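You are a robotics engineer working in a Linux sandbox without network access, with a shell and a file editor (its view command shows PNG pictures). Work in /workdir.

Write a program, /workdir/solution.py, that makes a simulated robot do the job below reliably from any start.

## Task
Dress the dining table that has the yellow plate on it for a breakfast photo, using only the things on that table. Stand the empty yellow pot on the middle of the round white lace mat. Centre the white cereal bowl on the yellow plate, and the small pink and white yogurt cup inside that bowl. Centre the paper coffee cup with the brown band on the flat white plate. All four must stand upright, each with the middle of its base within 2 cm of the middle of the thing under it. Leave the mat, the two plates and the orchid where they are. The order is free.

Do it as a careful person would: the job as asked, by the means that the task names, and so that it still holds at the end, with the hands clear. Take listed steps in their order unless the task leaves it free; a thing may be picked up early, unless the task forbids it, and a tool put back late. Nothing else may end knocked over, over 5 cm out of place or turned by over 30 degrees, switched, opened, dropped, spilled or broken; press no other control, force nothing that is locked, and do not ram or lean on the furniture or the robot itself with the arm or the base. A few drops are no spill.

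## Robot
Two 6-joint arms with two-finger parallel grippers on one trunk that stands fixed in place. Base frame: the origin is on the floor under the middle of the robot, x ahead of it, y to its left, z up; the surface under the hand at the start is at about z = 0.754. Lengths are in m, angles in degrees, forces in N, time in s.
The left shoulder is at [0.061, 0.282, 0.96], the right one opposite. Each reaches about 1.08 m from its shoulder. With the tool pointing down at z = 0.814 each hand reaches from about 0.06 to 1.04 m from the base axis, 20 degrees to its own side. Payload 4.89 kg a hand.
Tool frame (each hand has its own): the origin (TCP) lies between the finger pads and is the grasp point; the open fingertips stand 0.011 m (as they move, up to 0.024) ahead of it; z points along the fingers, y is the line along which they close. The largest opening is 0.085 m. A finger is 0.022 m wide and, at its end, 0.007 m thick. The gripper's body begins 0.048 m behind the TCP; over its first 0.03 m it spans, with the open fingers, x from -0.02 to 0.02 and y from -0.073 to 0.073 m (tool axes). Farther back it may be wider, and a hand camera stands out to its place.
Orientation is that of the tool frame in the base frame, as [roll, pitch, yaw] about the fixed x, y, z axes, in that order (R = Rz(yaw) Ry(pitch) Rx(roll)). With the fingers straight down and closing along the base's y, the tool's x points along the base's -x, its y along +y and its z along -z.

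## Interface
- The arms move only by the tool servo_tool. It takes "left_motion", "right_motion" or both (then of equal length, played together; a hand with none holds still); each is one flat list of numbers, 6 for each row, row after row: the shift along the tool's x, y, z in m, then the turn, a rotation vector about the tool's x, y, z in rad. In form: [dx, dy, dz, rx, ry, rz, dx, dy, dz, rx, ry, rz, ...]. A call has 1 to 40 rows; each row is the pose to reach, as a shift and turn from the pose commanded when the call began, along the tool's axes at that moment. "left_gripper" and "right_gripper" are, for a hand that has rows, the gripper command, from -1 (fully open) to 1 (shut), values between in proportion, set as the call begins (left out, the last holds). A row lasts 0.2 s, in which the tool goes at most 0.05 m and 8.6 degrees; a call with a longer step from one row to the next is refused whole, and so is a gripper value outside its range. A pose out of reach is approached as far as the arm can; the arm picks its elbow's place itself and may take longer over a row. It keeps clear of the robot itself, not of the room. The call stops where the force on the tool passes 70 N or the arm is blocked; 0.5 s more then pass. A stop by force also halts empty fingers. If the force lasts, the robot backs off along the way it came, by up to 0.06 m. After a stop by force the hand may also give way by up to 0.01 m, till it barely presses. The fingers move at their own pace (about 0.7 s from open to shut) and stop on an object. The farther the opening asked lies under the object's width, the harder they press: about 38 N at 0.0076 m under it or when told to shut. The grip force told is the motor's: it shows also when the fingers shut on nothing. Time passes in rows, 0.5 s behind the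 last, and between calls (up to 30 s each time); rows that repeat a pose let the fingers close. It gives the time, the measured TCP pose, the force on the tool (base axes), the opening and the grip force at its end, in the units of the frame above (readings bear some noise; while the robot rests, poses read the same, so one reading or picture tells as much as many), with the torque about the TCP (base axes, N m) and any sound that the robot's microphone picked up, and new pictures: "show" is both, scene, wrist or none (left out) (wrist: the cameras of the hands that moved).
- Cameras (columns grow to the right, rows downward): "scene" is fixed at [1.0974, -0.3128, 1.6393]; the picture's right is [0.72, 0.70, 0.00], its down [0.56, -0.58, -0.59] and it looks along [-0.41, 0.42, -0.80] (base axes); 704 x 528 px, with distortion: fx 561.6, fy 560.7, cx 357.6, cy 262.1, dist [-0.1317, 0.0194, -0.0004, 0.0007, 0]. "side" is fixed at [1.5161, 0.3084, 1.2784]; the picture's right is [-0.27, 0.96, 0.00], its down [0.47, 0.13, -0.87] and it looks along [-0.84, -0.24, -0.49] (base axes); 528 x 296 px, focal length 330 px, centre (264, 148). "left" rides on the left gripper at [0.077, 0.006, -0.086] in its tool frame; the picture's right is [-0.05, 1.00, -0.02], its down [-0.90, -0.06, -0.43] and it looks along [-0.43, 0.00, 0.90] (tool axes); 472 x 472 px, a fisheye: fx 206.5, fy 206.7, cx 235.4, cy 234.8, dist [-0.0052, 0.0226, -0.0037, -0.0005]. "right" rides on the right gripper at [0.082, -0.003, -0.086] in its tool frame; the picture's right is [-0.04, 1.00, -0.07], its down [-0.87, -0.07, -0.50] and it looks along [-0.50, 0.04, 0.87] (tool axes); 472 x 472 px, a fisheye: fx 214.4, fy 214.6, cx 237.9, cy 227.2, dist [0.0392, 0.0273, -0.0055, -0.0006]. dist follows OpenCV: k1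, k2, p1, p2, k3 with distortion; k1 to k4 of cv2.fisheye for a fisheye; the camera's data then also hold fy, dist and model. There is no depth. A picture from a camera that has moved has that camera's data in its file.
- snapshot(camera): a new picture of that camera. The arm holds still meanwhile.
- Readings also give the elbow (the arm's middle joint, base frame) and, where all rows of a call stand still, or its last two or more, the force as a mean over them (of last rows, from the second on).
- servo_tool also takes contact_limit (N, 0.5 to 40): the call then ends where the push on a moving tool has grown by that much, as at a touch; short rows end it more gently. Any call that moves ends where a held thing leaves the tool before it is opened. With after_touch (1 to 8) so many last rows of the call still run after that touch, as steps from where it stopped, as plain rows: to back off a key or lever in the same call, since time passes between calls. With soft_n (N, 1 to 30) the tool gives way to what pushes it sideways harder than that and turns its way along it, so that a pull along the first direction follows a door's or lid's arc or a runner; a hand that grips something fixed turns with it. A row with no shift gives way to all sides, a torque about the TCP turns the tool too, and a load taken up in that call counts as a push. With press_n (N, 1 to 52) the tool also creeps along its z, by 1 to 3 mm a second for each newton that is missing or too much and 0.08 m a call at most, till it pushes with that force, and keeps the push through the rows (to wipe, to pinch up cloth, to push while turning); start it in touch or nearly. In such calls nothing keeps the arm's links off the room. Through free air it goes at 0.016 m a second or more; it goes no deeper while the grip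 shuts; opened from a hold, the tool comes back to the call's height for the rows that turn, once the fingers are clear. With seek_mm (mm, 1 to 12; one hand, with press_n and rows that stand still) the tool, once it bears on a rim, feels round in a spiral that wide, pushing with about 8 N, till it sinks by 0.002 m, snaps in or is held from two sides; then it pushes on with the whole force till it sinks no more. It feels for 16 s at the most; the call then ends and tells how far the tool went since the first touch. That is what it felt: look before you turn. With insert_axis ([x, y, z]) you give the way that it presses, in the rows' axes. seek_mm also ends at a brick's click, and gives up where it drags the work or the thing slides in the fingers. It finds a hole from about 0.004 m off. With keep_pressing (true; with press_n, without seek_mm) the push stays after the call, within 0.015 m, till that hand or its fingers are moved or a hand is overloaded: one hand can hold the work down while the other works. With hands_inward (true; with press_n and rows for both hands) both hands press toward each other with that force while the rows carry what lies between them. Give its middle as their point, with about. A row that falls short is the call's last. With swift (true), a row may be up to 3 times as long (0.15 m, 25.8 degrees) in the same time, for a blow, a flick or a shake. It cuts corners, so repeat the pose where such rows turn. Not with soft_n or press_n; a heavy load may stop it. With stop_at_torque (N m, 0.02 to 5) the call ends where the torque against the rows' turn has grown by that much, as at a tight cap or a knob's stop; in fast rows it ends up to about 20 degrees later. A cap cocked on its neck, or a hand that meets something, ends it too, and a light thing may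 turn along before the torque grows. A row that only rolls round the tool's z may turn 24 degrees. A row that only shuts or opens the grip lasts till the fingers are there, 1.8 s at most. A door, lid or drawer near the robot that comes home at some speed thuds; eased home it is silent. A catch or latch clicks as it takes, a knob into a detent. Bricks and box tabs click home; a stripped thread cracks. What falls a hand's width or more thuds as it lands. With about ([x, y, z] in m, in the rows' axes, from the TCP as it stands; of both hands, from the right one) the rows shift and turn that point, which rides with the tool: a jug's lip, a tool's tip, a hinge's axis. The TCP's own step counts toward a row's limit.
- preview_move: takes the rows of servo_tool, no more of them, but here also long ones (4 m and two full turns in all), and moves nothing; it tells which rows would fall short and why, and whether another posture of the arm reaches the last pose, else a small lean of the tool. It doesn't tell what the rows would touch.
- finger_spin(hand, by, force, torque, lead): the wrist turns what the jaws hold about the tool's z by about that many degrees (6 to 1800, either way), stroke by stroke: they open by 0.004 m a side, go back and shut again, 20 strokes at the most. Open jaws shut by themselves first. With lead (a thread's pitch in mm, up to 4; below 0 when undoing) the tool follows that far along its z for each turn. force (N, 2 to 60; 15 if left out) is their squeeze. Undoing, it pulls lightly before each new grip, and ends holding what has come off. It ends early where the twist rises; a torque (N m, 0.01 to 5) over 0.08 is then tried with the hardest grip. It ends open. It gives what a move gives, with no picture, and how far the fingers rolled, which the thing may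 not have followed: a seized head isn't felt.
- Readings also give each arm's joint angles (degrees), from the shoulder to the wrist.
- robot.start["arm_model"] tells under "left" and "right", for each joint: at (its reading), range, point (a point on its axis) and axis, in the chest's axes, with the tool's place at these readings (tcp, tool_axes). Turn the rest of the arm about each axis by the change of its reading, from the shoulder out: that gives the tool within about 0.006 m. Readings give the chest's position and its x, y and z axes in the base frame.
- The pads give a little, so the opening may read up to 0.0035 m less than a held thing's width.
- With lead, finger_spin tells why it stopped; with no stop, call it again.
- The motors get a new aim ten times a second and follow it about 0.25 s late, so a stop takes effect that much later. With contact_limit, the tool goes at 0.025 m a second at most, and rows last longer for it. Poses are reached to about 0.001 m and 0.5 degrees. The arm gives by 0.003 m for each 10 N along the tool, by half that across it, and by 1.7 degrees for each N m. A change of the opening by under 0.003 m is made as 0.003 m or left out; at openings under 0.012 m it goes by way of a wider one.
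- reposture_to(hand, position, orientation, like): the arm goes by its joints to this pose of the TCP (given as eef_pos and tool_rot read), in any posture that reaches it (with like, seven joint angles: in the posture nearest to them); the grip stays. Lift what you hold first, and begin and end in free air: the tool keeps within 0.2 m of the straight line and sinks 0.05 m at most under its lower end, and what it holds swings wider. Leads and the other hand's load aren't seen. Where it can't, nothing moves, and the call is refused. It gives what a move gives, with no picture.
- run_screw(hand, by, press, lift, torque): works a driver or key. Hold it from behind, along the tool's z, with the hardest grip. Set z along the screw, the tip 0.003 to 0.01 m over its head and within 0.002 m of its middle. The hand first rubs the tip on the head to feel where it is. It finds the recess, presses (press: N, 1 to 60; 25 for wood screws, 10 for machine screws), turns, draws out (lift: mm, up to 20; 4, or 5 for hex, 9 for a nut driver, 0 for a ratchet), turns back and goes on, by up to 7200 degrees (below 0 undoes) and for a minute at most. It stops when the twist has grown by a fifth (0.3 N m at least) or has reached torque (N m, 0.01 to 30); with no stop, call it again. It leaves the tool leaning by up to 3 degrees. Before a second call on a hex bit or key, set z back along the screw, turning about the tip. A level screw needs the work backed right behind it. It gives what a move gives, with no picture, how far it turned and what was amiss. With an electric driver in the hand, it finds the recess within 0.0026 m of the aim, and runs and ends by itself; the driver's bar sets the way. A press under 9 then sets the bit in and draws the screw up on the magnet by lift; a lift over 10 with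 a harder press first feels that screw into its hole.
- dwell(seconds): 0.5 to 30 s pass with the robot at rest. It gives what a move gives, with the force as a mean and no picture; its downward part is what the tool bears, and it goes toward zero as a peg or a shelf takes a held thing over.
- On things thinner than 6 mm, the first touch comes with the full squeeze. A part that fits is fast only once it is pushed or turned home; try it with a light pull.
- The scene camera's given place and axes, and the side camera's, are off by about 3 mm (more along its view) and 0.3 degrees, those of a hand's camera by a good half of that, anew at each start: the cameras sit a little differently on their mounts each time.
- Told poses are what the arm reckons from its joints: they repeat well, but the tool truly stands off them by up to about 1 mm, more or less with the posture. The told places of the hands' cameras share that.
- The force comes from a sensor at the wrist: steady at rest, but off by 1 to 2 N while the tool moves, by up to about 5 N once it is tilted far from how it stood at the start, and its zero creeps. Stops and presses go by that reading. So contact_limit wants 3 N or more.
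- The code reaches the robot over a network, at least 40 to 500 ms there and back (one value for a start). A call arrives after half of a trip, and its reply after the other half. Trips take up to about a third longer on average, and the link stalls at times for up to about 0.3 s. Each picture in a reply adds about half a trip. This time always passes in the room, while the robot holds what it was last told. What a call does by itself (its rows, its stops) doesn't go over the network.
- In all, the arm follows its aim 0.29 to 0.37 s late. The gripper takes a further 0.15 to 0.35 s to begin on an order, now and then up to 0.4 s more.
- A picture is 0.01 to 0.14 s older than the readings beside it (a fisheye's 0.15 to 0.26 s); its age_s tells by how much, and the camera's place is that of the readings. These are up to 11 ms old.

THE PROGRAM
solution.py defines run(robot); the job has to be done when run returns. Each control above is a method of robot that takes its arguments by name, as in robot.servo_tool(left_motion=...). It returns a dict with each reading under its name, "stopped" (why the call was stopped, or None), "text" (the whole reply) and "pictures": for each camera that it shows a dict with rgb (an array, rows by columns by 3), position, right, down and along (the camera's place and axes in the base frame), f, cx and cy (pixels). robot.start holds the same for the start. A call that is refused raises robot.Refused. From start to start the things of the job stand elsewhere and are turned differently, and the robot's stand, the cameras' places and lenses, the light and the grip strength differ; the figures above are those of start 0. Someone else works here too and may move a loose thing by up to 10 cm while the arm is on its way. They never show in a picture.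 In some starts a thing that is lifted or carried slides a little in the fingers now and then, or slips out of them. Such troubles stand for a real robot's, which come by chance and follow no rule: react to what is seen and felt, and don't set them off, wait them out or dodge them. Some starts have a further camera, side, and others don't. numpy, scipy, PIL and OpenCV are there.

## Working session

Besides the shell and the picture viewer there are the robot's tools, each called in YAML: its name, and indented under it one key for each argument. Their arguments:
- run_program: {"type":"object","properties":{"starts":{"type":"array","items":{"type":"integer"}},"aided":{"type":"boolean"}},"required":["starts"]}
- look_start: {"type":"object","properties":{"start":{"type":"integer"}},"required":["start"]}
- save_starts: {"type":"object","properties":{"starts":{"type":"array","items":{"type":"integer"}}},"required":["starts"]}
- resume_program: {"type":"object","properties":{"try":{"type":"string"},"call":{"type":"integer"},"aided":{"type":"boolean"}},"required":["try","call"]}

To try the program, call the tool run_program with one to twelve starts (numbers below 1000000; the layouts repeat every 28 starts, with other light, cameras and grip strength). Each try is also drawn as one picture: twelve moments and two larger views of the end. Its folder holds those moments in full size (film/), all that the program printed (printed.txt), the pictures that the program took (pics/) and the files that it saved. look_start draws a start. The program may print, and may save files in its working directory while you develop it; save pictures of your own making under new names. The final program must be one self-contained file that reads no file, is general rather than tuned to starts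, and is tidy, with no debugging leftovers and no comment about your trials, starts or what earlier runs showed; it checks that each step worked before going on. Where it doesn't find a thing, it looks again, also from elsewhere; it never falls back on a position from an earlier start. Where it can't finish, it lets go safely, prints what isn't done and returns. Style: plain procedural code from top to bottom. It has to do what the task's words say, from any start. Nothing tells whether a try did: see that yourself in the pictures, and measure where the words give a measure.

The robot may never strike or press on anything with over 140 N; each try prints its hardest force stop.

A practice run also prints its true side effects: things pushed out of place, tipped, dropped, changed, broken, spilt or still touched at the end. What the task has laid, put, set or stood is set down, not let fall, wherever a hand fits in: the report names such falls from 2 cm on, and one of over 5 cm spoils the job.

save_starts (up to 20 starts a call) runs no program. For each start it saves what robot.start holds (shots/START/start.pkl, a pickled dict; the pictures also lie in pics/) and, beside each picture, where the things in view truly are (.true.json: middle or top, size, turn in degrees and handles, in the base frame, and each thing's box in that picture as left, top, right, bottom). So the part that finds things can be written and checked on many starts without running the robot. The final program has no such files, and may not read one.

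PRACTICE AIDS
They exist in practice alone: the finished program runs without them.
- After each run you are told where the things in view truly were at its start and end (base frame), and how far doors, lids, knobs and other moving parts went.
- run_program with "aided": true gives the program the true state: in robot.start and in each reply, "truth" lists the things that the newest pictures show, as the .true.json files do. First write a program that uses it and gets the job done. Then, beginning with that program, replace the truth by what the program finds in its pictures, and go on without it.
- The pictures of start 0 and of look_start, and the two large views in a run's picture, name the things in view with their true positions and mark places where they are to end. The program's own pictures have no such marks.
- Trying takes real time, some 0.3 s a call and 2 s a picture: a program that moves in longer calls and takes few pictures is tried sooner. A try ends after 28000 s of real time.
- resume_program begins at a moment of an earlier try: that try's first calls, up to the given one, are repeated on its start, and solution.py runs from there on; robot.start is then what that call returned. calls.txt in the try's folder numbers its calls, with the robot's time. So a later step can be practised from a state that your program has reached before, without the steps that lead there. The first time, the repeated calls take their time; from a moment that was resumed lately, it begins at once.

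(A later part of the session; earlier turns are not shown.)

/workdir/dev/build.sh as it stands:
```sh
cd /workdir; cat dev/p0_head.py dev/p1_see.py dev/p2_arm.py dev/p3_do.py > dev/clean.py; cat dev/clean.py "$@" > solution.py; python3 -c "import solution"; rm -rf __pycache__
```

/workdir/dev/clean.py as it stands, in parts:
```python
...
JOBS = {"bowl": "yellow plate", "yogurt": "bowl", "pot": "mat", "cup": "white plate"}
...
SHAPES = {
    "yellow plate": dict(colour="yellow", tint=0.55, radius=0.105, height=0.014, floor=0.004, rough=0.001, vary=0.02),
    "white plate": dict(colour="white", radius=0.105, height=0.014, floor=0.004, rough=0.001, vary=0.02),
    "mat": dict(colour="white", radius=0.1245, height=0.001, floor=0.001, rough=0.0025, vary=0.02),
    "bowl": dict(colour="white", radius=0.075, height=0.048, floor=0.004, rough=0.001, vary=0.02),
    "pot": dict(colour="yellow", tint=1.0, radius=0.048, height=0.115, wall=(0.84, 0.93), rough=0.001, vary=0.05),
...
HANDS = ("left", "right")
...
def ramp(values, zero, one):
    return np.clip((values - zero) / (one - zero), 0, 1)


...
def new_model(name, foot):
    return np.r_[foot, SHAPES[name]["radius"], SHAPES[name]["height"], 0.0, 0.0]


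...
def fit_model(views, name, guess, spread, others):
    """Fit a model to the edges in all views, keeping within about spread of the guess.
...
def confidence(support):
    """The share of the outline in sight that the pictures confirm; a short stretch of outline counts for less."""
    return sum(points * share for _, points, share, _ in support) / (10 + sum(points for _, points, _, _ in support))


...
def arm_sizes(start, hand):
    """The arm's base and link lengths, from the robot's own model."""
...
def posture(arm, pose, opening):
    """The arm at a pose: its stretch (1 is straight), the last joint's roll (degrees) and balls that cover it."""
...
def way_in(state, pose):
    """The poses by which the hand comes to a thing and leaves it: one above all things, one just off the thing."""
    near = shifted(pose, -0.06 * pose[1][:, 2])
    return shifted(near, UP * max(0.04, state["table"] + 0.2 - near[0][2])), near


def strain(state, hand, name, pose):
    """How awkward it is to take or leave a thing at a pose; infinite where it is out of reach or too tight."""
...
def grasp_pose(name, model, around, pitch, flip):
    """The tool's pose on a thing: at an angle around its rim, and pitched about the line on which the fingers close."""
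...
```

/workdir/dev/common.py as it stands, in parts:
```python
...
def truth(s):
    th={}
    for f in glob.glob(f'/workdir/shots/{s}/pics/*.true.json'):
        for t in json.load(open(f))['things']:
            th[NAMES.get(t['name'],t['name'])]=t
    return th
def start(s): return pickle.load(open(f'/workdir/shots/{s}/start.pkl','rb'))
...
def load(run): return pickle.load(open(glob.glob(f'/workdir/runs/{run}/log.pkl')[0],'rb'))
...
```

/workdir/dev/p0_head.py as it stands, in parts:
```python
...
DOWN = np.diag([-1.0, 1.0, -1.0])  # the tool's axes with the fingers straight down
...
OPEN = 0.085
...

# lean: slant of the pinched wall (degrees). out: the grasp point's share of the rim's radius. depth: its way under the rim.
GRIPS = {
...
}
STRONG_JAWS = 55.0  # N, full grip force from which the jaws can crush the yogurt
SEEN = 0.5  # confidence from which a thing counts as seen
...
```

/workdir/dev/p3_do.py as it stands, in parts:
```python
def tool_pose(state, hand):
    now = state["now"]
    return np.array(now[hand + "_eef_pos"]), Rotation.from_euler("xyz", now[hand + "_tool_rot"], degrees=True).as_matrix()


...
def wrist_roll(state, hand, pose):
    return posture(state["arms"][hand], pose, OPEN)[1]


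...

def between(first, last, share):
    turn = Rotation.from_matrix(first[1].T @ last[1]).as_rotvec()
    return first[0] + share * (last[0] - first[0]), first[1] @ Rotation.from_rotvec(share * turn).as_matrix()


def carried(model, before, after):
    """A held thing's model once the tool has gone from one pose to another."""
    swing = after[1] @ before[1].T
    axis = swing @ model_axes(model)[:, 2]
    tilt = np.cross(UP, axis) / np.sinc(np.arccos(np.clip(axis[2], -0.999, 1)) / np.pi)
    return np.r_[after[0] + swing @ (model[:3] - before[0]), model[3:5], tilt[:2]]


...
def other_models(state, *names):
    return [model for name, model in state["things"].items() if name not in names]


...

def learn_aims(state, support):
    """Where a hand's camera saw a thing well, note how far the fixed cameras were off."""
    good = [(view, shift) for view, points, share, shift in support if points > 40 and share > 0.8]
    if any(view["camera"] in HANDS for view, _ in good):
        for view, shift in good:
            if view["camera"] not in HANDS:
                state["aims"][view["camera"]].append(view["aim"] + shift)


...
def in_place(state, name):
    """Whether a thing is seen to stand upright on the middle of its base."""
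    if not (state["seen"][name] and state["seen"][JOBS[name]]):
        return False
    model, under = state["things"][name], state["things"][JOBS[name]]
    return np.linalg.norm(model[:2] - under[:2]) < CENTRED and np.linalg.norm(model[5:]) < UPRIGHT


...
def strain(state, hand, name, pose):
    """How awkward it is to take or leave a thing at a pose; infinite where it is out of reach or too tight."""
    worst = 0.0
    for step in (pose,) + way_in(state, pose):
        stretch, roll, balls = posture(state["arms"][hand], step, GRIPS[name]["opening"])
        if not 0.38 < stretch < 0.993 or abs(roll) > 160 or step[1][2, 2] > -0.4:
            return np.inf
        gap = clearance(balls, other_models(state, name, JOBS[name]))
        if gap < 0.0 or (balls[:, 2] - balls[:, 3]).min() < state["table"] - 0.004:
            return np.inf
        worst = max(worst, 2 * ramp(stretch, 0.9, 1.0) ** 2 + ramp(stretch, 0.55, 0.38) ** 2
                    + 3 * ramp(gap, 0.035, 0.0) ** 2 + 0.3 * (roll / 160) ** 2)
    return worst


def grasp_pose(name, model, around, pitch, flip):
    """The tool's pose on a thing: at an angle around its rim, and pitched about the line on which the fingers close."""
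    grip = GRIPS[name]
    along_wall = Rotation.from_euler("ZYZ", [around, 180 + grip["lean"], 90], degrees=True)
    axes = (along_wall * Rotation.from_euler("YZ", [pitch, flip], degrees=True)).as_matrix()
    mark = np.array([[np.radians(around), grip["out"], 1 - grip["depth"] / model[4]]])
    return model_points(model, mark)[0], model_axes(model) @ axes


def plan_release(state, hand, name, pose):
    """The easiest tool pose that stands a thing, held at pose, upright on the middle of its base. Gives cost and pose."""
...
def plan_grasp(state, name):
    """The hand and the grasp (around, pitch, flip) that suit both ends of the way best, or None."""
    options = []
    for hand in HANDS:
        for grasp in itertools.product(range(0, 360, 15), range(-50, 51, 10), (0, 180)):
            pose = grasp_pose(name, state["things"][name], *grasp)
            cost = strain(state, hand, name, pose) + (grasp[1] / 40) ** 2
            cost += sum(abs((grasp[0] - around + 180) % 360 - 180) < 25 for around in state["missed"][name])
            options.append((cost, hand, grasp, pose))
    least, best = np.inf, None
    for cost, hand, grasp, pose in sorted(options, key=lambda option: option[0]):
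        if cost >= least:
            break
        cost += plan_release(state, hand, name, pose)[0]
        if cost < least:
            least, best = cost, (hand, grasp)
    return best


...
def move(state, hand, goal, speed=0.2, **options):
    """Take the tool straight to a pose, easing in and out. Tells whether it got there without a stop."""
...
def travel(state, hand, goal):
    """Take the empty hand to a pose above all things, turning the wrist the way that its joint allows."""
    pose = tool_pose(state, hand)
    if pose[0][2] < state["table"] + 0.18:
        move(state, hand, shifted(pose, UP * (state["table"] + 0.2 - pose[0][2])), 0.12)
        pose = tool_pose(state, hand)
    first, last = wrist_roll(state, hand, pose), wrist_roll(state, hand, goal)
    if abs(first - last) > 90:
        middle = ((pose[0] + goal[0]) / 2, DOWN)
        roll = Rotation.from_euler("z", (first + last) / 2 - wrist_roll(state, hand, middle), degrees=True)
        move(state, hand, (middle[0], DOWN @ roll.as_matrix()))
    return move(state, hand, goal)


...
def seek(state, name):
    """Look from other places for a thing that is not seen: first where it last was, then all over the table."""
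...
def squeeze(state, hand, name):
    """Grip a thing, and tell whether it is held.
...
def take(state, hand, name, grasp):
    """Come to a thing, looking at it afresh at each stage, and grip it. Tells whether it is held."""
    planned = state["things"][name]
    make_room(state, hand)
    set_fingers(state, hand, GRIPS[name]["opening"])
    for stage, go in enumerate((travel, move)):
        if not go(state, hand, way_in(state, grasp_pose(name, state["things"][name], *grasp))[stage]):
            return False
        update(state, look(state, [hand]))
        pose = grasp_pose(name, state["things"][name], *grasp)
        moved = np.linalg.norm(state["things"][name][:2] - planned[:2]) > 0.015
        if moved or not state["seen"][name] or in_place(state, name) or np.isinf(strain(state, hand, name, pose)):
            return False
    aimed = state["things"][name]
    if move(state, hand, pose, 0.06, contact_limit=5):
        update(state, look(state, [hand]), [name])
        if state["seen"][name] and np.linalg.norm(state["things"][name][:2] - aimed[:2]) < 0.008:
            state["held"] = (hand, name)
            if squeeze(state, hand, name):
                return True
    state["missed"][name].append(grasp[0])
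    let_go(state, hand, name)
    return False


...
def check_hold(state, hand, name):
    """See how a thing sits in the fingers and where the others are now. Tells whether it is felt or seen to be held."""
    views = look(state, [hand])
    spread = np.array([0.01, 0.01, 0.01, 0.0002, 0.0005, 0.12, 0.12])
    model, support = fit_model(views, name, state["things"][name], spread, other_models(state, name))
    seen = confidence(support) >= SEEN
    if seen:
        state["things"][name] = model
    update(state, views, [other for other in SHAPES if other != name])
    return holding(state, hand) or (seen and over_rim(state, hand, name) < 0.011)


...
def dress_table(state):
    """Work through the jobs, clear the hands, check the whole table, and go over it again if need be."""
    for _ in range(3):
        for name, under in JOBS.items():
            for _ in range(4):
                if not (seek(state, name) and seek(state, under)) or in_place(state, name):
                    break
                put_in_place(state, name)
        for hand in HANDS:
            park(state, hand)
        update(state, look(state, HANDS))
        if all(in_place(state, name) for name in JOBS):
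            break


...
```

View /workdir/runs/045_start119/film.png

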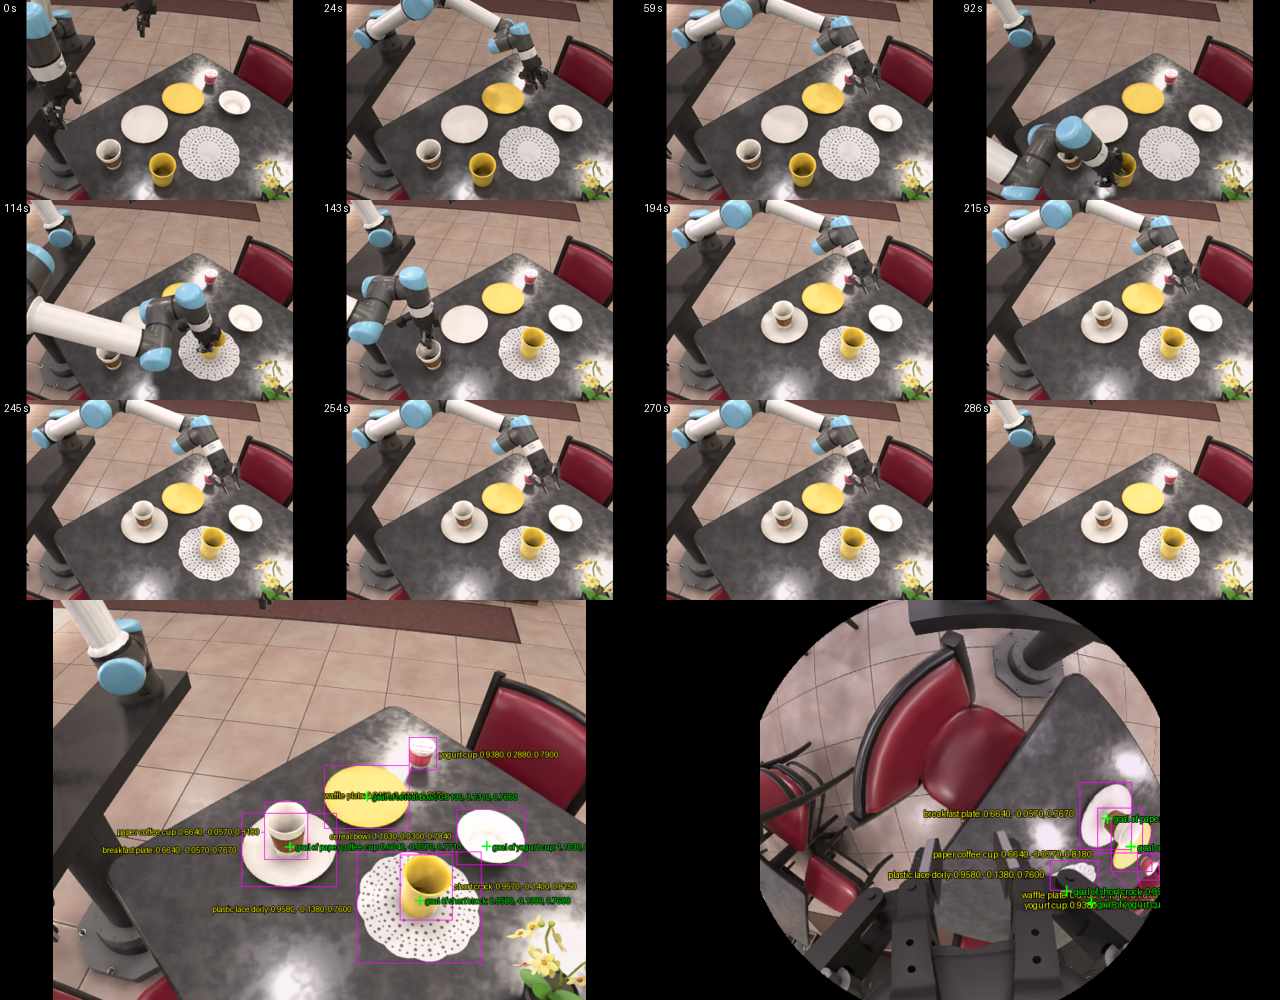

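```bash
cd /workdir && cat dev/common.py dev/t_plan.py dev/x_base.py dev/x.sh; ls dev shots | head -150 | tr '\n' ' '; nproc
```

```text
import json,glob,pickle,numpy as np
NAMES={'short crock':'pot','plastic lace doily':'mat','cereal bowl':'bowl','waffle plate':'yellow plate','yogurt cup':'yogurt','paper coffee cup':'cup','breakfast plate':'white plate'}
def truth(s):
    th={}
    for f in glob.glob(f'/workdir/shots/{s}/pics/*.true.json'):
        for t in json.load(open(f))['things']:
            th[NAMES.get(t['name'],t['name'])]=t
    return th
def start(s): return pickle.load(open(f'/workdir/shots/{s}/start.pkl','rb'))
import cv2
def load(run): return pickle.load(open(glob.glob(f'/workdir/runs/{run}/log.pkl')[0],'rb'))
def views_of(e,M):
    e['state'].setdefault('aims',{'scene':[],'side':[]})
    return M.make_views(e['state'],{c:dict(p,rgb=cv2.imdecode(p['png'],1)) for c,p in e['pics'].items()})
def crop(M,v,n,m,others=(),size=300,draw=True,pad=1.5):
    c,ok=M.project(v,(m[:3]+M.model_axes(m)[:,2]*m[4]/2)[None]); c=c[0]
    w=pad*np.hypot(2*m[3],m[4])*v['f']/np.linalg.norm(m[:3]-v['position']); k=size/w
    i=cv2.warpAffine(v['rgb'][...,::-1],np.array([[k,0,size/2-k*c[0]],[0,k,size/2-k*c[1]]]),(size,size),flags=cv2.INTER_CUBIC)
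    if draw:
        P=M.model_points(m,M.outline(n,m,v['position'])[0]); vis=M.in_sight(v,P,m,others)
        for p in M.project(v,P[vis])[0]: cv2.circle(i,tuple(np.round((p-c)*k+size/2).astype(int).tolist()),1,(0,200,0),-1)
    cv2.putText(i,v['camera'],(3,14),0,.5,(255,255,0),1)
    return i
import sys,time; sys.path.insert(0,'dev')
from common import *
from clean import *
for s in range(0,28,2):
    st=start(s); th=truth(s)
    state={"now": st, "arms": {hand: arm_sizes(st, hand) for hand in HANDS},"table": 0.754, "table doubt": 0.01, "things": {}, "seen": {}, "missed": {name: [] for name in JOBS}}
    survey(state, [make_view(camera, picture, robot_balls(state)) for camera, picture in st["pictures"].items()])
    out=[f"{s} dz {1000*(state['table']-th['mat']['foot_top_z'][0]):.1f} err {max(1000*np.linalg.norm(state['things'][n][:2]-th[n]['centre'][:2]) for n in SHAPES):.0f}"]
    t=time.time()
    for n in JOBS:
        h,g=plan_grasp(state,n); p=grasp_pose(n,state['things'][n],*g); c,r=plan_release(state,h,n,p)
        a,b=posture(state['arms'][h],p,.03),posture(state['arms'][h],r,.03)
        out.append(f"{h[0]}{g} {strain(state,h,n,p):.1f}+{c:.1f} s{a[0]:.2f}/{b[0]:.2f} r{a[1]:.0f}/{b[1]:.0f}")
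        state['things'][n]=carried(state['things'][n],p,r)
    print(' | '.join(out),round(time.time()-t))
p=grasp_pose('bowl',new_model('bowl',[1,0,0]),180,0,0); print(p[0],p[1].round(2))
m=(np.array([.6,.3,1]),DOWN); print(wrist_roll(state,'left',m),wrist_roll(state,'left',(m[0],DOWN@Rotation.from_euler('z',30,degrees=True).as_matrix())))

def mk(robot):
    return {"robot": robot, "now": robot.start, "asked": OPEN}
def fing(state,o,rows=3,hand='left'):
    r=state['now']=state['robot'].servo_tool(**{hand+'_motion':[0.]*6*rows,hand+'_gripper':1-2*o/OPEN})
    return f"{o*1000:.1f}>{r[hand+'_opening']*1000:.1f}/{r[hand+'_grip_force']}{'!' if r['stopped'] else ''}"
def wait(state,hand='left'):
    r=state['now']=state['robot'].dwell(seconds=.5)
    return f"({r[hand+'_opening']*1000:.1f}/{r[hand+'_grip_force']})"
x () 
{ 
    echo "SEED=$1; CONF=$2" > /tmp/c.py;
    sh dev/build.sh dev/x_base.py /tmp/c.py dev/x3.py
}
y(){ echo "SEED=$1; CONF=$2" > /tmp/c.py; sh dev/build.sh dev/x_base.py /tmp/c.py dev/x4.py; }
dev: build.sh clean.py common.py m_scene.png m_side.png mont.py p0_head.py p1_see.py p2_arm.py p3_do.py p9_debug.py show.py t_col.py t_find.py t_plan.py t_shape.py v.png x.sh x1.py x2.py x3.py x4.py x_base.py  shots: 0 1 10 11 12 13 14 15 16 17 18 19 2 20 21 22 23 24 25 26 27 28 29 3 30 31 32 33 34 35 36 37 38 39 4 40 41 42 43 44 45 46 47 48 49 5 50 51 52 53 54 55 56 57 58 59 6 60 61 62 63 64 65 66 67 68 69 7 70 71 72 73 74 75 76 77 78 79 8 80 81 82 83 84 85 86 87 88 89 9 90 91 92 93 94 95 96 97 98 99 2
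```

```bash
cd /workdir && cat > dev/t_reach.py <<'E'
import sys,time; sys.path.insert(0,'dev')
from common import *
from clean import *
st=start(7); arms={h:arm_sizes(st,h) for h in HANDS}; print(arms)
# distance of each thing from nearest/each base over all starts
D={n:[] for n in SHAPES}
for s in range(100):
    st=start(s); th=truth(s); arms={h:arm_sizes(st,h) for h in HANDS}
    for n in SHAPES: D[n].append([np.linalg.norm(np.array(th[n]['centre'][:2])-arms[h]['base'][:2]) for h in HANDS]+[th[n]['turn'] if 'turn' in th[n] else 0])
for n in SHAPES:
    d=np.array(D[n]); a=np.array([truth(s)['mat']['centre'][1]>.3 for s in range(100)])
    print(n,'A: L',d[~a,0].min().round(2),d[~a,0].max().round(2),'R',d[~a,1].min().round(2),d[~a,1].max().round(2),'near max',d[~a,:2].min(1).max().round(2),'| B: L',d[a,0].min().round(2),d[a,0].max().round(2),'R',d[a,1].min().round(2),d[a,1].max().round(2))
state={"arms":arms,"table":.754,"things":{}}
for n in JOBS:
    for d in np.arange(1.3,.9,-.01):
        m=new_model(n,np.r_[arms['left']['base'][:2]+[d,0],.754]); state['things']={n:m}
        ok=[g for g in itertools.product(range(90,271,15),range(-50,51,10),(0,180)) if np.isfinite(strain(state,'left',n,grasp_pose(n,m,*g)))]
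        if ok:
            p=grasp_pose(n,m,*ok[0]); print(n,round(d,2),ok,[round(posture(arms['left'],q,.03)[0],3) for q in (p,)+way_in(state,p)]); break
E
python3 dev/t_reach.py
```

```text
{'left': {'base': array([0.0602, 0.4202, 0.96  ]), 'upper': np.float64(0.42501205068192377), 'fore': np.float64(0.3919972654364266), 'aside': np.float64(-0.13392666991436883), 'wrist': np.float64(0.10003197999999998), 'tool': np.float64(0.24209144)}, 'right': {'base': array([ 0.0602, -0.4198,  0.96  ]), 'upper': np.float64(0.42497368485470594), 'fore': np.float64(0.39197456449487417), 'aside': np.float64(0.13400671572468523), 'wrist': np.float64(0.10000448999999993), 'tool': np.float64(0.24201524000000002)}}
yellow plate A: L 0.71 0.82 R 0.9 1.01 near max 0.82 | B: L 0.47 0.53 R 1.11 1.19
white plate A: L 0.67 0.78 R 0.67 0.78 near max 0.74 | B: L 0.46 0.51 R 0.9 0.97
mat A: L 0.96 1.07 R 0.9 1.01 near max 1.01 | B: L 0.73 0.78 R 1.17 1.24
bowl A: L 0.95 1.06 R 1.1 1.21 near max 1.06 | B: L 0.71 0.76 R 1.33 1.4
pot A: L 0.92 1.03 R 0.71 0.81 near max 0.81 | B: L 0.71 0.76 R 0.99 1.06
cup A: L 0.77 0.89 R 0.51 0.62 near max 0.62 | B: L 0.57 0.64 R 0.79 0.85
yogurt A: L 0.8 0.9 R 1.09 1.21 near max 0.9 | B: L 0.57 0.64 R 1.29 1.37
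bowl 1.11 [(210, 30, 0), (210, 30, 180), (210, 40, 0), (210, 40, 180), (225, 40, 0), (225, 40, 180)] [np.float64(0.993), np.float64(0.952), np.float64(0.943)]
yogurt 1.06 [(90, -50, 0), (105, -50, 0), (255, 50, 180), (270, 50, 180)] [np.float64(0.982), np.float64(0.926), np.float64(0.922)]
pot 1.08 [(105, -50, 0), (120, -50, 0), (120, -50, 180), (240, 50, 0), (240, 50, 180), (255, 50, 0), (255, 50, 180)] [np.float64(0.991), np.float64(0.937), np.float64(0.934)]
cup 1.08 [(240, 50, 0), (240, 50, 180), (255, 50, 0), (255, 50, 180)] [np.float64(0.99), np.float64(0.942), np.float64(0.937)]
```

```bash
cd /workdir && grep -h "moved" runs/*/trace.txt | awk '{$1="";$2="";$3="";print}' | sort | uniq -c | sort -rn | head -40; python3 - <<'E'
import json,glob
t=json.load(open(glob.glob('/workdir/shots/7/pics/*scene.true.json')[0]))
print(json.dumps(t)[:2500])
E
```

```text
      2    pot moved [-0.286 0.307]
      1    yogurt moved [0.076 0.001]
      1    yogurt moved [ 0.036 -0.053]
      1    pot moved [-0.074 0.031]
      1    pot moved [-0.065 0.029]
      1    pot moved [-0.044 -0.062]
      1    pot moved [-0.039 -0.064]
      1    pot moved [ 0.286 -0.306]
      1    pot moved [ 0.285 -0.307]
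      1    pot moved [ 0.095 -0.02 ]
      1    cup moved [0.011 0.006]
      1    cup moved [-0.055 0.059]
      1    cup moved [-0.019 -0.007]
      1    cup moved [-0.006 0.01 ]
      1    cup moved [-0.002 0.012]
      1    cup moved [-0.002 -0.015]
      1    cup moved [ 0.008 -0.012]
      1    cup moved [ 0.005 -0.011]
      1    cup moved [ 0.003 -0.015]
      1    bowl moved [0.057 0.06 ]
      1    bowl moved [0.056 0.049]
      1    bowl moved [-0.038 0.08 ]
      1    bowl moved [ 0.069 -0.016]
      1    bowl moved [ 0.044 -0.087]
{"time_s": 0.0, "things": [{"name": "short crock", "centre": [0.79, -0.284, 0.814], "size": [0.092, 0.088, 0.11], "yaw": -180.0, "tilt": 0, "foot_top_z": [0.759, 0.869], "box": [180, 332, 254, 433]}, {"name": "plastic lace doily", "centre": [0.958, -0.139, 0.76], "size": [0.248, 0.248, 0.001], "yaw": -180.0, "tilt": 0, "foot_top_z": [0.759, 0.761], "box": [292, 358, 480, 504]}, {"name": "cereal bowl", "centre": [1.057, 0.116, 0.784], "size": [0.144, 0.137, 0.05], "yaw": -180.0, "tilt": 0, "foot_top_z": [0.759, 0.809], "box": [501, 310, 603, 385]}, {"name": "waffle plate", "centre": [0.813, 0.131, 0.767], "size": [0.21, 0.21, 0.016], "yaw": -180.0, "tilt": 0, "foot_top_z": [0.759, 0.775], "box": [371, 257, 490, 327]}, {"name": "yogurt cup", "centre": [0.938, 0.288, 0.79], "size": [0.07, 0.067, 0.062], "yaw": -180.0, "tilt": 0, "foot_top_z": [0.759, 0.821], "box": [522, 248, 562, 296]}, {"name": "paper coffee cup", "centre": [0.588, -0.265, 0.814], "size": [0.086, 0.082, 0.108], "yaw": -180.0, "tilt": 0, "foot_top_z": [0.759, 0.868], "box": [125, 268, 187, 350]}, {"name": "breakfast plate", "centre": [0.664, -0.057, 0.767], "size": [0.21, 0.21, 0.016], "yaw": -180.0, "tilt": 0, "foot_top_z": [0.759, 0.775], "box": [235, 264, 356, 338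]}]}
```

```bash
cd /workdir && cp -r dev dev_bak1 && python3 - <<'E'
import re
p=open('dev/p0_head.py').read()
a=p.index("# lean: slant"); b=p.index("STRONG_JAWS")
p=p[:a]+'''# lean: slant of the pinched wall (degrees). tips: further slants that gain reach, and tip the thing as it is pinched.
# out: the grasp point's share of the rim's radius. depth: its way under the rim.
GRIPS = {
    "bowl": dict(lean=32, tips=(0, 14, 28), out=0.87, depth=0.008, opening=0.035),
    "pot": dict(lean=10, tips=(0,), out=0.88, depth=0.008, opening=0.035),
    "cup": dict(lean=8, tips=(0,), out=0.90, depth=0.006, opening=0.035),
    "yogurt": dict(lean=0, tips=(0,), out=0.0, depth=-0.002, opening=OPEN),
}
'''+p[b:]
open('dev/p0_head.py','w').write(p)
d=open('dev/p3_do.py').read()
def rep(a,b):
    global d
    assert d.count(a)==1,a
    d=d.replace(a,b)
rep('''0.38 < stretch < 0.993''','''0.38 < stretch < 0.998''')
rep('''        worst = max(worst, 2 * ramp(stretch, 0.9, 1.0) ** 2 + ramp(stretch, 0.55, 0.38) ** 2
                    + 3 * ramp(gap, 0.035, 0.0) ** 2 + 0.3 * (roll / 160) ** 2)''',
'''        reach = 2 * ramp(stretch, 0.9, 1.0) ** 2 + 8 * ramp(stretch, 0.98, 1.0) + ramp(stretch, 0.55, 0.38) ** 2
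        worst = max(worst, reach + 3 * ramp(gap, 0.035, 0.0) ** 2 + 0.3 * (roll / 160) ** 2)''')
rep('''def grasp_pose(name, model, around, pitch, flip):''','''def grasp_pose(name, model, around, pitch, flip, tip=0):''')
rep('''180 + grip["lean"], 90]''','''180 + grip["lean"] + tip, 90]''')
rep('''(around, pitch, flip) that suit''','''(around, pitch, flip, tip) that suit''')
rep('''    options = []
    for hand in HANDS:
        for grasp in itertools.product(range(0, 360, 15), range(-50, 51, 10), (0, 180)):
            pose = grasp_pose(name, state["things"][name], *grasp)
            cost = strain(state, hand, name, pose) + (grasp[1] / 40) ** 2
''','''    model, options = state["things"][name], []
    for hand in HANDS:
        for grasp in itertools.product(range(0, 360, 15), range(-50, 51, 10), (0, 180), GRIPS[name]["tips"]):
            cost = strain(state, hand, name, grasp_pose(name, model, *grasp)) + (grasp[1] / 40) ** 2 + grasp[3] / 10
''')
rep('''            options.append((cost, hand, grasp, pose))''','''            options.append((cost, hand, grasp))''')
rep('''    for cost, hand, grasp, pose in sorted(options, key=lambda option: option[0]):''','''    for cost, hand, grasp in sorted(options):''')
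rep('''        cost += plan_release(state, hand, name, pose)[0]''','''        cost += plan_release(state, hand, name, grasp_pose(name, model, *grasp[:3]))[0]''')
rep('''            if squeeze(state, hand, name):
                return True''','''            if squeeze(state, hand, name):
                state["things"][name] = carried(state["things"][name], grasp_pose(name, aimed, *grasp[:3]), pose)
                return True''')
rep('''        middle = ((pose[0] + goal[0]) / 2, DOWN)
        roll = Rotation.from_euler("z", (first + last) / 2 - wrist_roll(state, hand, middle), degrees=True)
        move(state, hand, (middle[0], DOWN @ roll.as_matrix()))
''','''        middle = between(rolled(pose, (last - first) / 2), rolled(goal, (first - last) / 2), 0.5)
        move(state, hand, middle)
''')
rep('''def between(first''','''def rolled(pose, degrees):
    return pose[0], pose[1] @ Rotation.from_euler("z", degrees, degrees=True).as_matrix()


def between(first''')
rep('''    model, support = fit_model(views, name, state["things"][name], spread, other_models(state, name))
    seen = confidence''','''    model, support = fit_held(state, views, hand, name)
    seen = confidence''')
rep('''    spread = np.array([0.01, 0.01, 0.01, 0.0002, 0.0005, 0.12, 0.12])
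''','')
rep('''def learn_aims(''','''def fit_held(state, views, hand, name):
    """Fit a thing in the fingers: as it last sat in them or, if that fits badly, swung some way about them."""
    place, axes = tool_pose(state, hand)
    spread = np.array([0.01, 0.01, 0.01, 0.0002, 0.0005, 0.12, 0.12])
    fits = []
    for swing in Rotation.from_euler("xy", [(0, 0), (12, 0), (-12, 0), (0, 15), (0, -15)], degrees=True).as_matrix():
        guess = carried(state["things"][name], (place, axes), (place, axes @ swing))
        fits.append(fit_model(views, name, guess, spread, other_models(state, name)))
        if confidence(fits[0][1]) > 0.7:
            break
    return max(fits, key=lambda fit: confidence(fit[1]) + 0.05 * (fit is fits[0]))


def learn_aims(''')
rep('''                if not (seek(state, name) and seek(state, under)) or in_place(state, name):
                    break
''','''                ready = seek(state, name) and seek(state, under) and (under not in JOBS or in_place(state, under))
                if not ready or in_place(state, name):
                    break
''')
open('dev/p3_do.py','w').write(d)
E
sh dev/build.sh dev/p9_debug.py; sed -i 's/range(-50,51,10),(0,180))/range(-50,51,10),(0,180),GRIPS[n]["tips"])/' dev/t_reach.py; python3 dev/t_reach.py | tail -4
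```

```text
bowl 1.14 [(180, 0, 0, 28), (180, 0, 180, 28)] [np.float64(0.997), np.float64(0.92), np.float64(0.928)]
yogurt 1.07 [(90, -50, 0, 0), (270, 50, 180, 0)] [np.float64(0.994), np.float64(0.938), np.float64(0.934)]
pot 1.08 [(105, -50, 0, 0), (120, -50, 0, 0), (120, -50, 180, 0), (225, 50, 0, 0), (225, 50, 180, 0), (240, 50, 0, 0), (240, 50, 180, 0), (255, 50, 0, 0), (255, 50, 180, 0)] [np.float64(0.991), np.float64(0.937), np.float64(0.934)]
cup 1.08 [(105, -50, 0, 0), (120, -50, 0, 0), (120, -50, 180, 0), (240, 50, 0, 0), (240, 50, 180, 0), (255, 50, 0, 0), (255, 50, 180, 0)] [np.float64(0.993), np.float64(0.94), np.float64(0.936)]
```

run_program:
  starts: [119]
  aided: true

```text
start 119: the program ran to its end; ended at 269 s after 160 calls; force stops 0; side effects: none; picture: runs/046_start119/film.png
truly, at the start (base frame, m): short crock middle [0.79, -0.284, 0.814], turned -180.0 degrees; plastic lace doily middle [0.958, -0.139, 0.76], turned -180.0 degrees; cereal bowl middle [1.057, 0.117, 0.784], turned -180.0 degrees; waffle plate middle [0.813, 0.131, 0.767], turned -180.0 degrees; yogurt cup middle [0.938, 0.288, 0.79], turned -180.0 degrees; paper coffee cup middle [0.589, -0.265, 0.814], turned -180.0 degrees; breakfast plate middle [0.664, -0.057, 0.767], turned -180.0 degrees
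truly, at the end (base frame, m): short crock middle [0.958, -0.14, 0.815], turned 178.0 degrees; plastic lace doily middle [0.958, -0.138, 0.76], turned -180.0 degrees; cereal bowl middle [0.813, 0.131, 0.788], turned 179.0 degrees; waffle plate middle [0.813, 0.131, 0.767], turned -180.0 degrees; yogurt cup middle [0.814, 0.13, 0.798], turned 178.0 degrees; paper coffee cup middle [0.664, -0.057, 0.818], turned 179.0 degrees; breakfast plate middle [0.664, -0.057, 0.767], turned -180.0 degrees
The table is dressed.
bowl | sq True 0.0055 74.6 | yogurt | t 77.1 move failed stopped in row 10 (left hand): the force on the tool changed by as much as was asked; the commanded pose now lies on the row's lin | look 9 yogurt moved [ 0.038 -0.072] | yogurt | sq True 0.0693 1.8 | pot | SLID pot [0. 6. 0.] [ 2. -0.] 0.77 | look 21 off bowl:0.86(-7,7,2) | cup | cpu 24
```

```bash
cd /workdir && head -75 runs/046_start119/trace.txt | cut -c1-250
```

```text
    yell:0.94(-0,2,0) whit:0.93(0,2,0) mat:0.91(-0,1,2) bowl:0.96(-2,1,2) pot:0.85(2,1,1) cup:0.84(-1,2,1) yogu:0.69(2,1,2)
    yell:0.94(-0,2,0) whit:0.93(0,1,0) mat:0.95(-0,2,2) bowl:0.96(-2,1,2) pot:0.85(2,1,1) cup:0.83(-1,2,1) yogu:0.69(2,1,2)
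table 0.761481077188982
** bowl ('left', (150, 0, 0, 0))
  move right True t 7.9 [ 0.48  -0.483  1.091] err [-0. -0.  0.] F [-0.4, 0.2, 0.6] op 0.0853 0.1 
  fingers left 0.035 0.0351 0.1 [0.4, -0.2, 0.0] 
  move left True t 14.9 [0.971 0.167 0.961] err [-1.  1. -0.] F [-2.0, -1.3, 2.2] op 0.0351 0.0 
look 1 ['left']
    yell:0.92(2,2,-0) whit:0.94(-1,3,1) mat:0.90(0,2,2) bowl:0.92(2,2,1) pot:0.88(0,-0,1) cup:0.84(-1,0,1) yogu:0.86(1,1,2)
  move left True t 19.8 [0.974 0.167 0.851] err [ 1. -1.  0.] F [-1.6, -1.6, 2.3] op 0.0351 0.1 
look 2 ['left']
    yell:0.91(1,2,0) whit:0.93(-1,3,1) mat:0.94(0,3,2) bowl:0.93(0,1,1) pot:0.88(0,-0,1) cup:0.84(-0,0,1) yogu:0.81(-0,2,2)
  move left True t 25.9 [1.001 0.151 0.801] err [-0.  0.  0.] F [-1.4, -1.4, 2.1] op 0.0351 0.0 
look 3 ['left']
    yell:-1.00(1,2,0) whit:-1.00(-1,3,1) mat:-1.00(0,3,2) bowl:0.92(0,1,0) pot:-1.00(0,-0,1) cup:-1.00(-0,0,1) yogu:-1.00(-0,2,2)
  fingers left 0.0 0.0055 74.6 [-0.8, -1.3, 4.0] 
** sq True 0.0055 74.6
  move left True t 32.5 [1.    0.151 0.819] err [-0. -0. -1.] F [-1.1, -1.2, 1.5] op 0.0055 74.2 
look 4 ['left']
    inhand bowl [-2.  1.  1.] [ 1. -1.] 0.92
    yell:0.90(1,1,1) whit:0.92(-1,3,1) mat:0.90(1,3,2) bowl:0.92(0,2,-0) pot:0.88(-0,-0,1) cup:0.84(-0,0,1) yogu:0.80(-1,3,2)
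  move left True t 36.3 [1.    0.151 0.832] err [ 0.  0. -0.] F [-1.5, -1.9, 1.2] op 0.0055 74.2 
  move left True t 41.0 [0.76  0.164 0.832] err [ 0. -0.  1.] F [-0.7, -1.5, 1.9] op 0.0055 74.3 
look 5 ['left']
    inhand bowl [ 1. -0. -0.] [ 0. -0.] 0.81
    yell:0.86(2,2,1) whit:0.91(1,3,1) mat:0.93(-0,3,2) bowl:0.81(1,2,-0) pot:0.86(0,-1,1) cup:0.82(-0,1,1) yogu:0.87(-1,3,2)
  move left True t 45.1 [0.76  0.165 0.832] err [-0. -0.  1.] F [-1.4, -1.6, 1.8] op 0.0055 74.3 
  move left False t 48.2 [0.759 0.165 0.796] err [0. 0. 9.] F [-1.5, -1.3, 3.5] op 0.0055 74.9 stopped in row 11 (left hand): the force on the tool changed by as much as was asked; the 
  fingers left 0.0155 0.0159 0.0 [-1.7, -1.6, 2.7] 
  fingers left 0.035 0.0348 0.0 [-1.6, -1.7, 2.3] 
  move left True t 55.0 [0.733 0.182 0.856] err [-0.  0. -0.] F [-1.0, -1.5, 1.8] op 0.0348 0.0 
  move left True t 57.2 [0.733 0.182 0.961] err [-0. -0.  0.] F [-1.4, -1.6, 1.7] op 0.0348 0.1 
look 6 ['left']
    yell:0.88(2,2,1) whit:0.95(2,2,0) mat:0.93(2,3,2) bowl:0.93(2,1,-0) pot:0.86(0,-1,1) cup:0.85(-1,2,1) yogu:0.88(1,2,2)
** yogurt ('left', (90, -20, 0, 0))
  fingers left 0.085 0.0853 0.2 [-1.2, -1.6, 1.2] 
  move left True t 66.4 [0.919 0.29  0.961] err [ 0. -1.  0.] F [-0.9, -1.4, 1.1] op 0.0853 0.2 
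look 7 ['left']
    yell:0.90(2,1,1) whit:0.94(-1,3,1) mat:0.94(1,1,2) bowl:0.92(2,0,1) pot:0.85(1,-0,1) cup:0.84(-0,1,1) yogu:0.84(2,0,2)
  move left True t 71.0 [0.919 0.288 0.88 ] err [0. 0. 0.] F [-0.6, -0.6, 2.1] op 0.0853 0.3 
look 8 ['left']
    yell:0.87(1,2,1) whit:0.94(-1,4,1) mat:0.93(1,2,2) bowl:0.91(1,2,1) pot:0.89(1,-1,1) cup:0.84(0,0,1) yogu:0.87(1,1,2)
  move left False t 77.1 [0.939 0.289 0.825] err [-1.  0.  4.] F [-0.5, -0.8, 1.5] op 0.0853 0.2 stopped in row 10 (left hand): the force on the tool changed by as much as was asked; the 
** t 77.1 move failed stopped in row 10 (left hand): the force on the tool changed by as much as was asked; the commanded pose now lies on the row's lin
  fingers left 0.0953 0.0853 0.1 [-0.7, -1.0, 1.3] 
  fingers left 0.085 0.0853 0.1 [-0.7, -0.6, 1.5] 
  move left True t 83.0 [0.918 0.289 0.885] err [-1.  0.  0.] F [0.0, -1.4, 0.8] op 0.0853 0.1 
  move left True t 85.2 [0.918 0.289 0.961] err [1. 0. 0.] F [-0.9, -1.0, 1.1] op 0.0853 0.1 
look 9 ['left']
** look 9 yogurt moved [ 0.038 -0.072]
    yell:0.88(2,1,1) whit:0.94(-1,4,1) mat:0.94(1,1,2) bowl:0.92(2,0,1) pot:0.86(1,-0,1) cup:0.84(0,1,1) yogu:0.86(2,0,2)
** yogurt ('left', (255, 20, 180, 0))
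  fingers left 0.085 0.0853 0.0 [-1.0, -0.8, 1.0] 
  move left True t 92.4 [0.957 0.222 0.961] err [-1. -1. -0.] F [-1.6, -1.1, 1.0] op 0.0853 0.0 
look 10 ['left']
    yell:0.88(2,0,1) whit:0.94(-1,3,1) mat:0.94(1,1,2) bowl:0.92(2,-1,0) pot:0.89(1,0,1) cup:0.84(0,1,1) yogu:0.84(2,-0,2)
  move left True t 97.1 [0.957 0.221 0.881] err [0. 1. 1.] F [-0.7, -1.2, 1.9] op 0.0853 0.0 
look 11 ['left']
    yell:0.87(2,1,1) whit:0.94(-0,3,1) mat:0.93(1,2,2) bowl:0.90(1,1,1) pot:0.88(1,-0,1) cup:0.85(0,0,1) yogu:0.86(2,0,2)
  move left True t 103.3 [0.977 0.216 0.825] err [-0.  0. -0.] F [-0.9, -1.5, 1.6] op 0.0853 0.0 
look 12 ['left']
    yell:-1.00(2,1,1) whit:-1.00(-0,3,1) mat:-1.00(1,2,2) bowl:-1.00(1,1,1) pot:-1.00(1,-0,1) cup:-1.00(0,0,1) yogu:0.87(1,0,2)
  fingers left 0.0701 0.0705 0.0 [-0.9, -1.2, 1.5] 
  fingers left 0.0751 0.0751 0.1 [-0.9, -1.4, 1.4] 
  fingers left 0.0696 0.0705 0.1 [-1.2, -1.1, 1.5] 
  fingers left 0.0746 0.0751 0.0 [-0.9, -1.2, 1.3] 
  fingers left 0.0691 0.0696 0.1 [-1.0, -1.3, 1.5] 
  fingers left 0.0741 0.0745 0.0 [-0.6, -1.3, 1.4] 
  fingers left 0.0686 0.0696 0.6 [-0.7, -1.4, 1.4] 
  fingers left 0.0736 0.0731 0.1 [-0.9, -1.5, 1.4] 
  fingers left 0.0681 0.0693 1.8 [-1.0, -1.4, 1.4] 
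** sq True 0.0693 1.8
  move left True t 125.3 [0.977 0.215 0.842] err [ 0.  1. -0.] F [-0.1, -1.2, 0.0] op 0.0693 1.9 
look 13 ['left']
    inhand yogurt [ 0. -1.  0.] [-0. -0.] 0.84
```

```bash
cd /workdir && python3 - <<'E'
import sys; sys.path.insert(0,'dev')
from common import *
st=start(7)
am={h:{k:np.array(v).tolist() for k,v in st['arm_model'][h].items() if k in('point','axis','tcp')} for h in('left','right')}
open('dev/p8_resume.py','w').write('''

# ---- practice only: lets a resumed try begin like a start
_AM=%r
_NOSIDE=False
_run0=run
class _R:
    def __init__(s,r): s.r=r
    def __getattr__(s,k): return getattr(s.r,k)
def run(robot):
    r=_R(robot); st=dict(robot.start)
    if 'arm_model' not in st or len(st['pictures'])<3:
        st=dict(robot.dwell(seconds=.5)); st['arm_model']=_AM
        st['pictures']={c:robot.snapshot(camera=c)['pictures'][c] for c in('scene','side','left','right')}
    if _NOSIDE: st['pictures']={c:p for c,p in st['pictures'].items() if c!='side'}
    r.start=st
    _run0(r)
'''%am)
E
echo "_NOSIDE=True" > dev/noside.py; sh dev/build.sh dev/p8_resume.py dev/p9_debug.py
```

```text
(no output)
```

resume_program:
  try: "045_start119"
  call: 13
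  aided: true

```text
start 119: the program ran to its end; ended at 299 s after 163 calls; force stops 0; side effects: none; picture: runs/047_start119/film.png
truly, at the start (base frame, m): short crock middle [0.79, -0.284, 0.814], turned -180.0 degrees; plastic lace doily middle [0.958, -0.139, 0.76], turned -180.0 degrees; cereal bowl middle [1.057, 0.117, 0.784], turned -180.0 degrees; waffle plate middle [0.813, 0.131, 0.767], turned -180.0 degrees; yogurt cup middle [0.938, 0.288, 0.79], turned -180.0 degrees; paper coffee cup middle [0.589, -0.265, 0.814], turned -180.0 degrees; breakfast plate middle [0.664, -0.057, 0.767], turned -180.0 degrees
truly, at the end (base frame, m): short crock middle [0.957, -0.14, 0.815], turned 179.0 degrees; plastic lace doily middle [0.958, -0.138, 0.76], turned -180.0 degrees; cereal bowl middle [0.813, 0.131, 0.788], turned 176.0 degrees; waffle plate middle [0.813, 0.131, 0.767], turned -180.0 degrees; yogurt cup middle [0.817, 0.133, 0.798], turned 180.0 degrees; paper coffee cup middle [0.664, -0.058, 0.818], turned -179.0 degrees; breakfast plate middle [0.664, -0.057, 0.767], turned -180.0 degrees
The table is dressed.
look 0 off pot:0.88(-3,2,-10) | look 0 off yogu:0.71(13,-4,-1) | look 0 off pot:0.88(-3,3,-10) | look 0 off yogu:0.74(9,-2,-0) | bowl | sq True 0.0055 74.3 | yogurt | sq True 0.0661 3.1 | pot | SLID pot [1. 7. 2.] [ 3. -0.] 0.77 | cup | cpu 22
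```

```bash
cd /workdir && head -36 runs/047_start119/trace.txt | cut -c1-200; ls runs/047_start119/pics | head -30 | tr '\n' ' '; cat dev/mont.py
```

```text
** look 0 off pot:0.88(-3,2,-10)
** look 0 off yogu:0.71(13,-4,-1)
    yell:0.94(-0,2,-1) whit:0.91(-3,4,0) mat:0.92(0,2,0) bowl:0.94(0,2,-1) pot:0.88(-3,2,-10) cup:0.86(-2,4,-0) yogu:0.71(13,-4,-1)
** look 0 off pot:0.88(-3,3,-10)
** look 0 off yogu:0.74(9,-2,-0)
    yell:0.94(-0,2,-1) whit:0.95(-3,4,0) mat:0.93(0,2,0) bowl:0.94(0,2,-1) pot:0.88(-3,3,-10) cup:0.86(-2,4,-0) yogu:0.74(9,-2,-0)
table 0.7591612468751353
** bowl ('left', (150, 0, 0, 14))
  fingers left 0.035 0.0351 0.0 [-1.3, -1.4, 2.3] 
  move left True t 36.1 [0.974 0.167 0.959] err [ 0. -0. -0.] F [-1.3, -1.9, 1.7] op 0.0351 0.0 
  move left True t 38.4 [1.009 0.086 0.959] err [-0.  0. -0.] F [-2.4, -1.8, 2.6] op 0.0351 0.1 
look 1 ['left']
    yell:0.91(1,1,-1) whit:0.94(-2,3,-1) mat:0.90(1,1,-0) bowl:0.95(1,2,-1) pot:0.90(-1,1,-2) cup:0.84(-2,2,-1) yogu:0.87(0,3,-0)
  move left True t 43.2 [1.01  0.086 0.841] err [ 0. -0.  0.] F [-2.1, -2.0, 3.2] op 0.0351 0.0 
look 2 ['left']
    yell:0.90(-1,3,-1) whit:0.92(-1,3,-1) mat:0.85(1,2,0) bowl:0.93(-0,2,-1) pot:0.88(-0,0,-2) cup:0.84(-1,1,-1) yogu:0.77(-0,1,-0)
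  move left True t 49.5 [1.046 0.065 0.8  ] err [-1.  0. -0.] F [-2.7, -1.8, 3.3] op 0.0351 0.1 
look 3 ['left']
    yell:-1.00(-1,3,-1) whit:-1.00(-1,3,-1) mat:-1.00(1,2,0) bowl:0.92(0,2,-1) pot:-1.00(-0,0,-2) cup:-1.00(-1,1,-1) yogu:-1.00(-0,1,-0)
  fingers left 0.0 0.0055 74.3 [-2.8, -1.6, 3.4] 
** sq True 0.0055 74.3
  move left True t 56.0 [1.046 0.065 0.817] err [0. 0. 0.] F [-2.0, -2.1, 2.4] op 0.0055 74.4 
look 4 ['left']
    inhand bowl [-3. -0. -2.] [ -8. -12.] 0.92
    yell:0.84(0,2,-1) whit:0.84(-1,1,-1) mat:0.89(2,0,-0) bowl:0.92(1,2,-0)t14/14 pot:0.68(-0,-0,-1) cup:0.89(-1,1,-1) yogu:0.77(-0,2,-0)
  move left True t 60.4 [1.046 0.065 0.831] err [ 0. -0. -0.] F [-1.9, -2.0, 2.3] op 0.0055 74.5 
  move left True t 65.9 [0.758 0.166 0.831] err [ 0. -0.  0.] F [-0.8, -1.6, 2.0] op 0.0052 74.3 
look 5 ['left']
    inhand bowl [ 1.  1. -0.] [ 2. -1.] 0.82
    yell:0.86(2,2,-1) whit:0.89(1,2,-1) mat:0.92(1,2,0) bowl:0.82(1,2,-1)t2/2 pot:0.88(0,-0,-1) cup:0.83(-1,1,-1) yogu:0.87(-0,3,-0)
  move left True t 70.0 [0.759 0.166 0.834] err [ 0.  0. -1.] F [-2.0, -1.3, 1.7] op 0.0052 73.6 
  move left True t 71.8 [0.76  0.166 0.834] err [0. 0. 0.] F [-1.5, -1.7, 2.0] op 0.0052 73.2 
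  move left False t 74.9 [0.761 0.166 0.795] err [ 0. -0. 10.] F [-1.6, -1.5, 3.4] op 0.0052 73.5 stopped in row 11 (left hand): the force on the tool changed by as much as was asked; the 
  fingers left 0.0152 0.0148 0.0 [-1.7, -1.1, 2.3] 
  fingers left 0.035 0.0348 0.1 [-1.7, -1.2, 1.9] 
  move left True t 81.7 [0.735 0.183 0.857] err [-1.  1. -0.] F [-1.3, -1.8, 1.6] op 0.0348 0.0 
017_left.json 017_left.png 020_scene.json 020_scene.png 021_side.json 021_side.png 022_left.json 022_left.png 023_right.json 023_right.png 029_scene.json 029_scene.png 030_side.json 030_side.png 031_left.json 031_left.png 033_scene.json 033_scene.png 034_side.json 034_side.png 035_left.json 035_left.png 038_scene.json 038_scene.png 039_side.json 039_side.png 040_left.json 040_left.png 044_scene.json 044_scene.png import cv2,numpy as np,sys
def mont(ims,cols,w):
    h=max(int(i.shape[0]*w/i.shape[1]) for i in ims)
    rows=(len(ims)+cols-1)//cols
    out=np.zeros((rows*h,cols*w,3),np.uint8)
    for k,i in enumerate(ims):
        i=cv2.resize(i,(w,int(i.shape[0]*w/i.shape[1])),interpolation=cv2.INTER_AREA)
        out[k//cols*h:k//cols*h+i.shape[0],k%cols*w:k%cols*w+w]=i
    return out
if __name__=='__main__':
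    for cam in('scene','side'):
        ims=[]
        for s in range(20):
            i=cv2.imread(f'shots/{s}/pics/000_{cam}.png'); cv2.putText(i,str(s),(10,40),0,1.3,(0,255,0),3); ims.append(i)
        cv2.imwrite(f'dev/m_{cam}.png',mont(ims,4,480))
```

```bash
cd /workdir && sh dev/build.sh dev/p8_resume.py dev/noside.py dev/p9_debug.py
```

```text
(no output)
```

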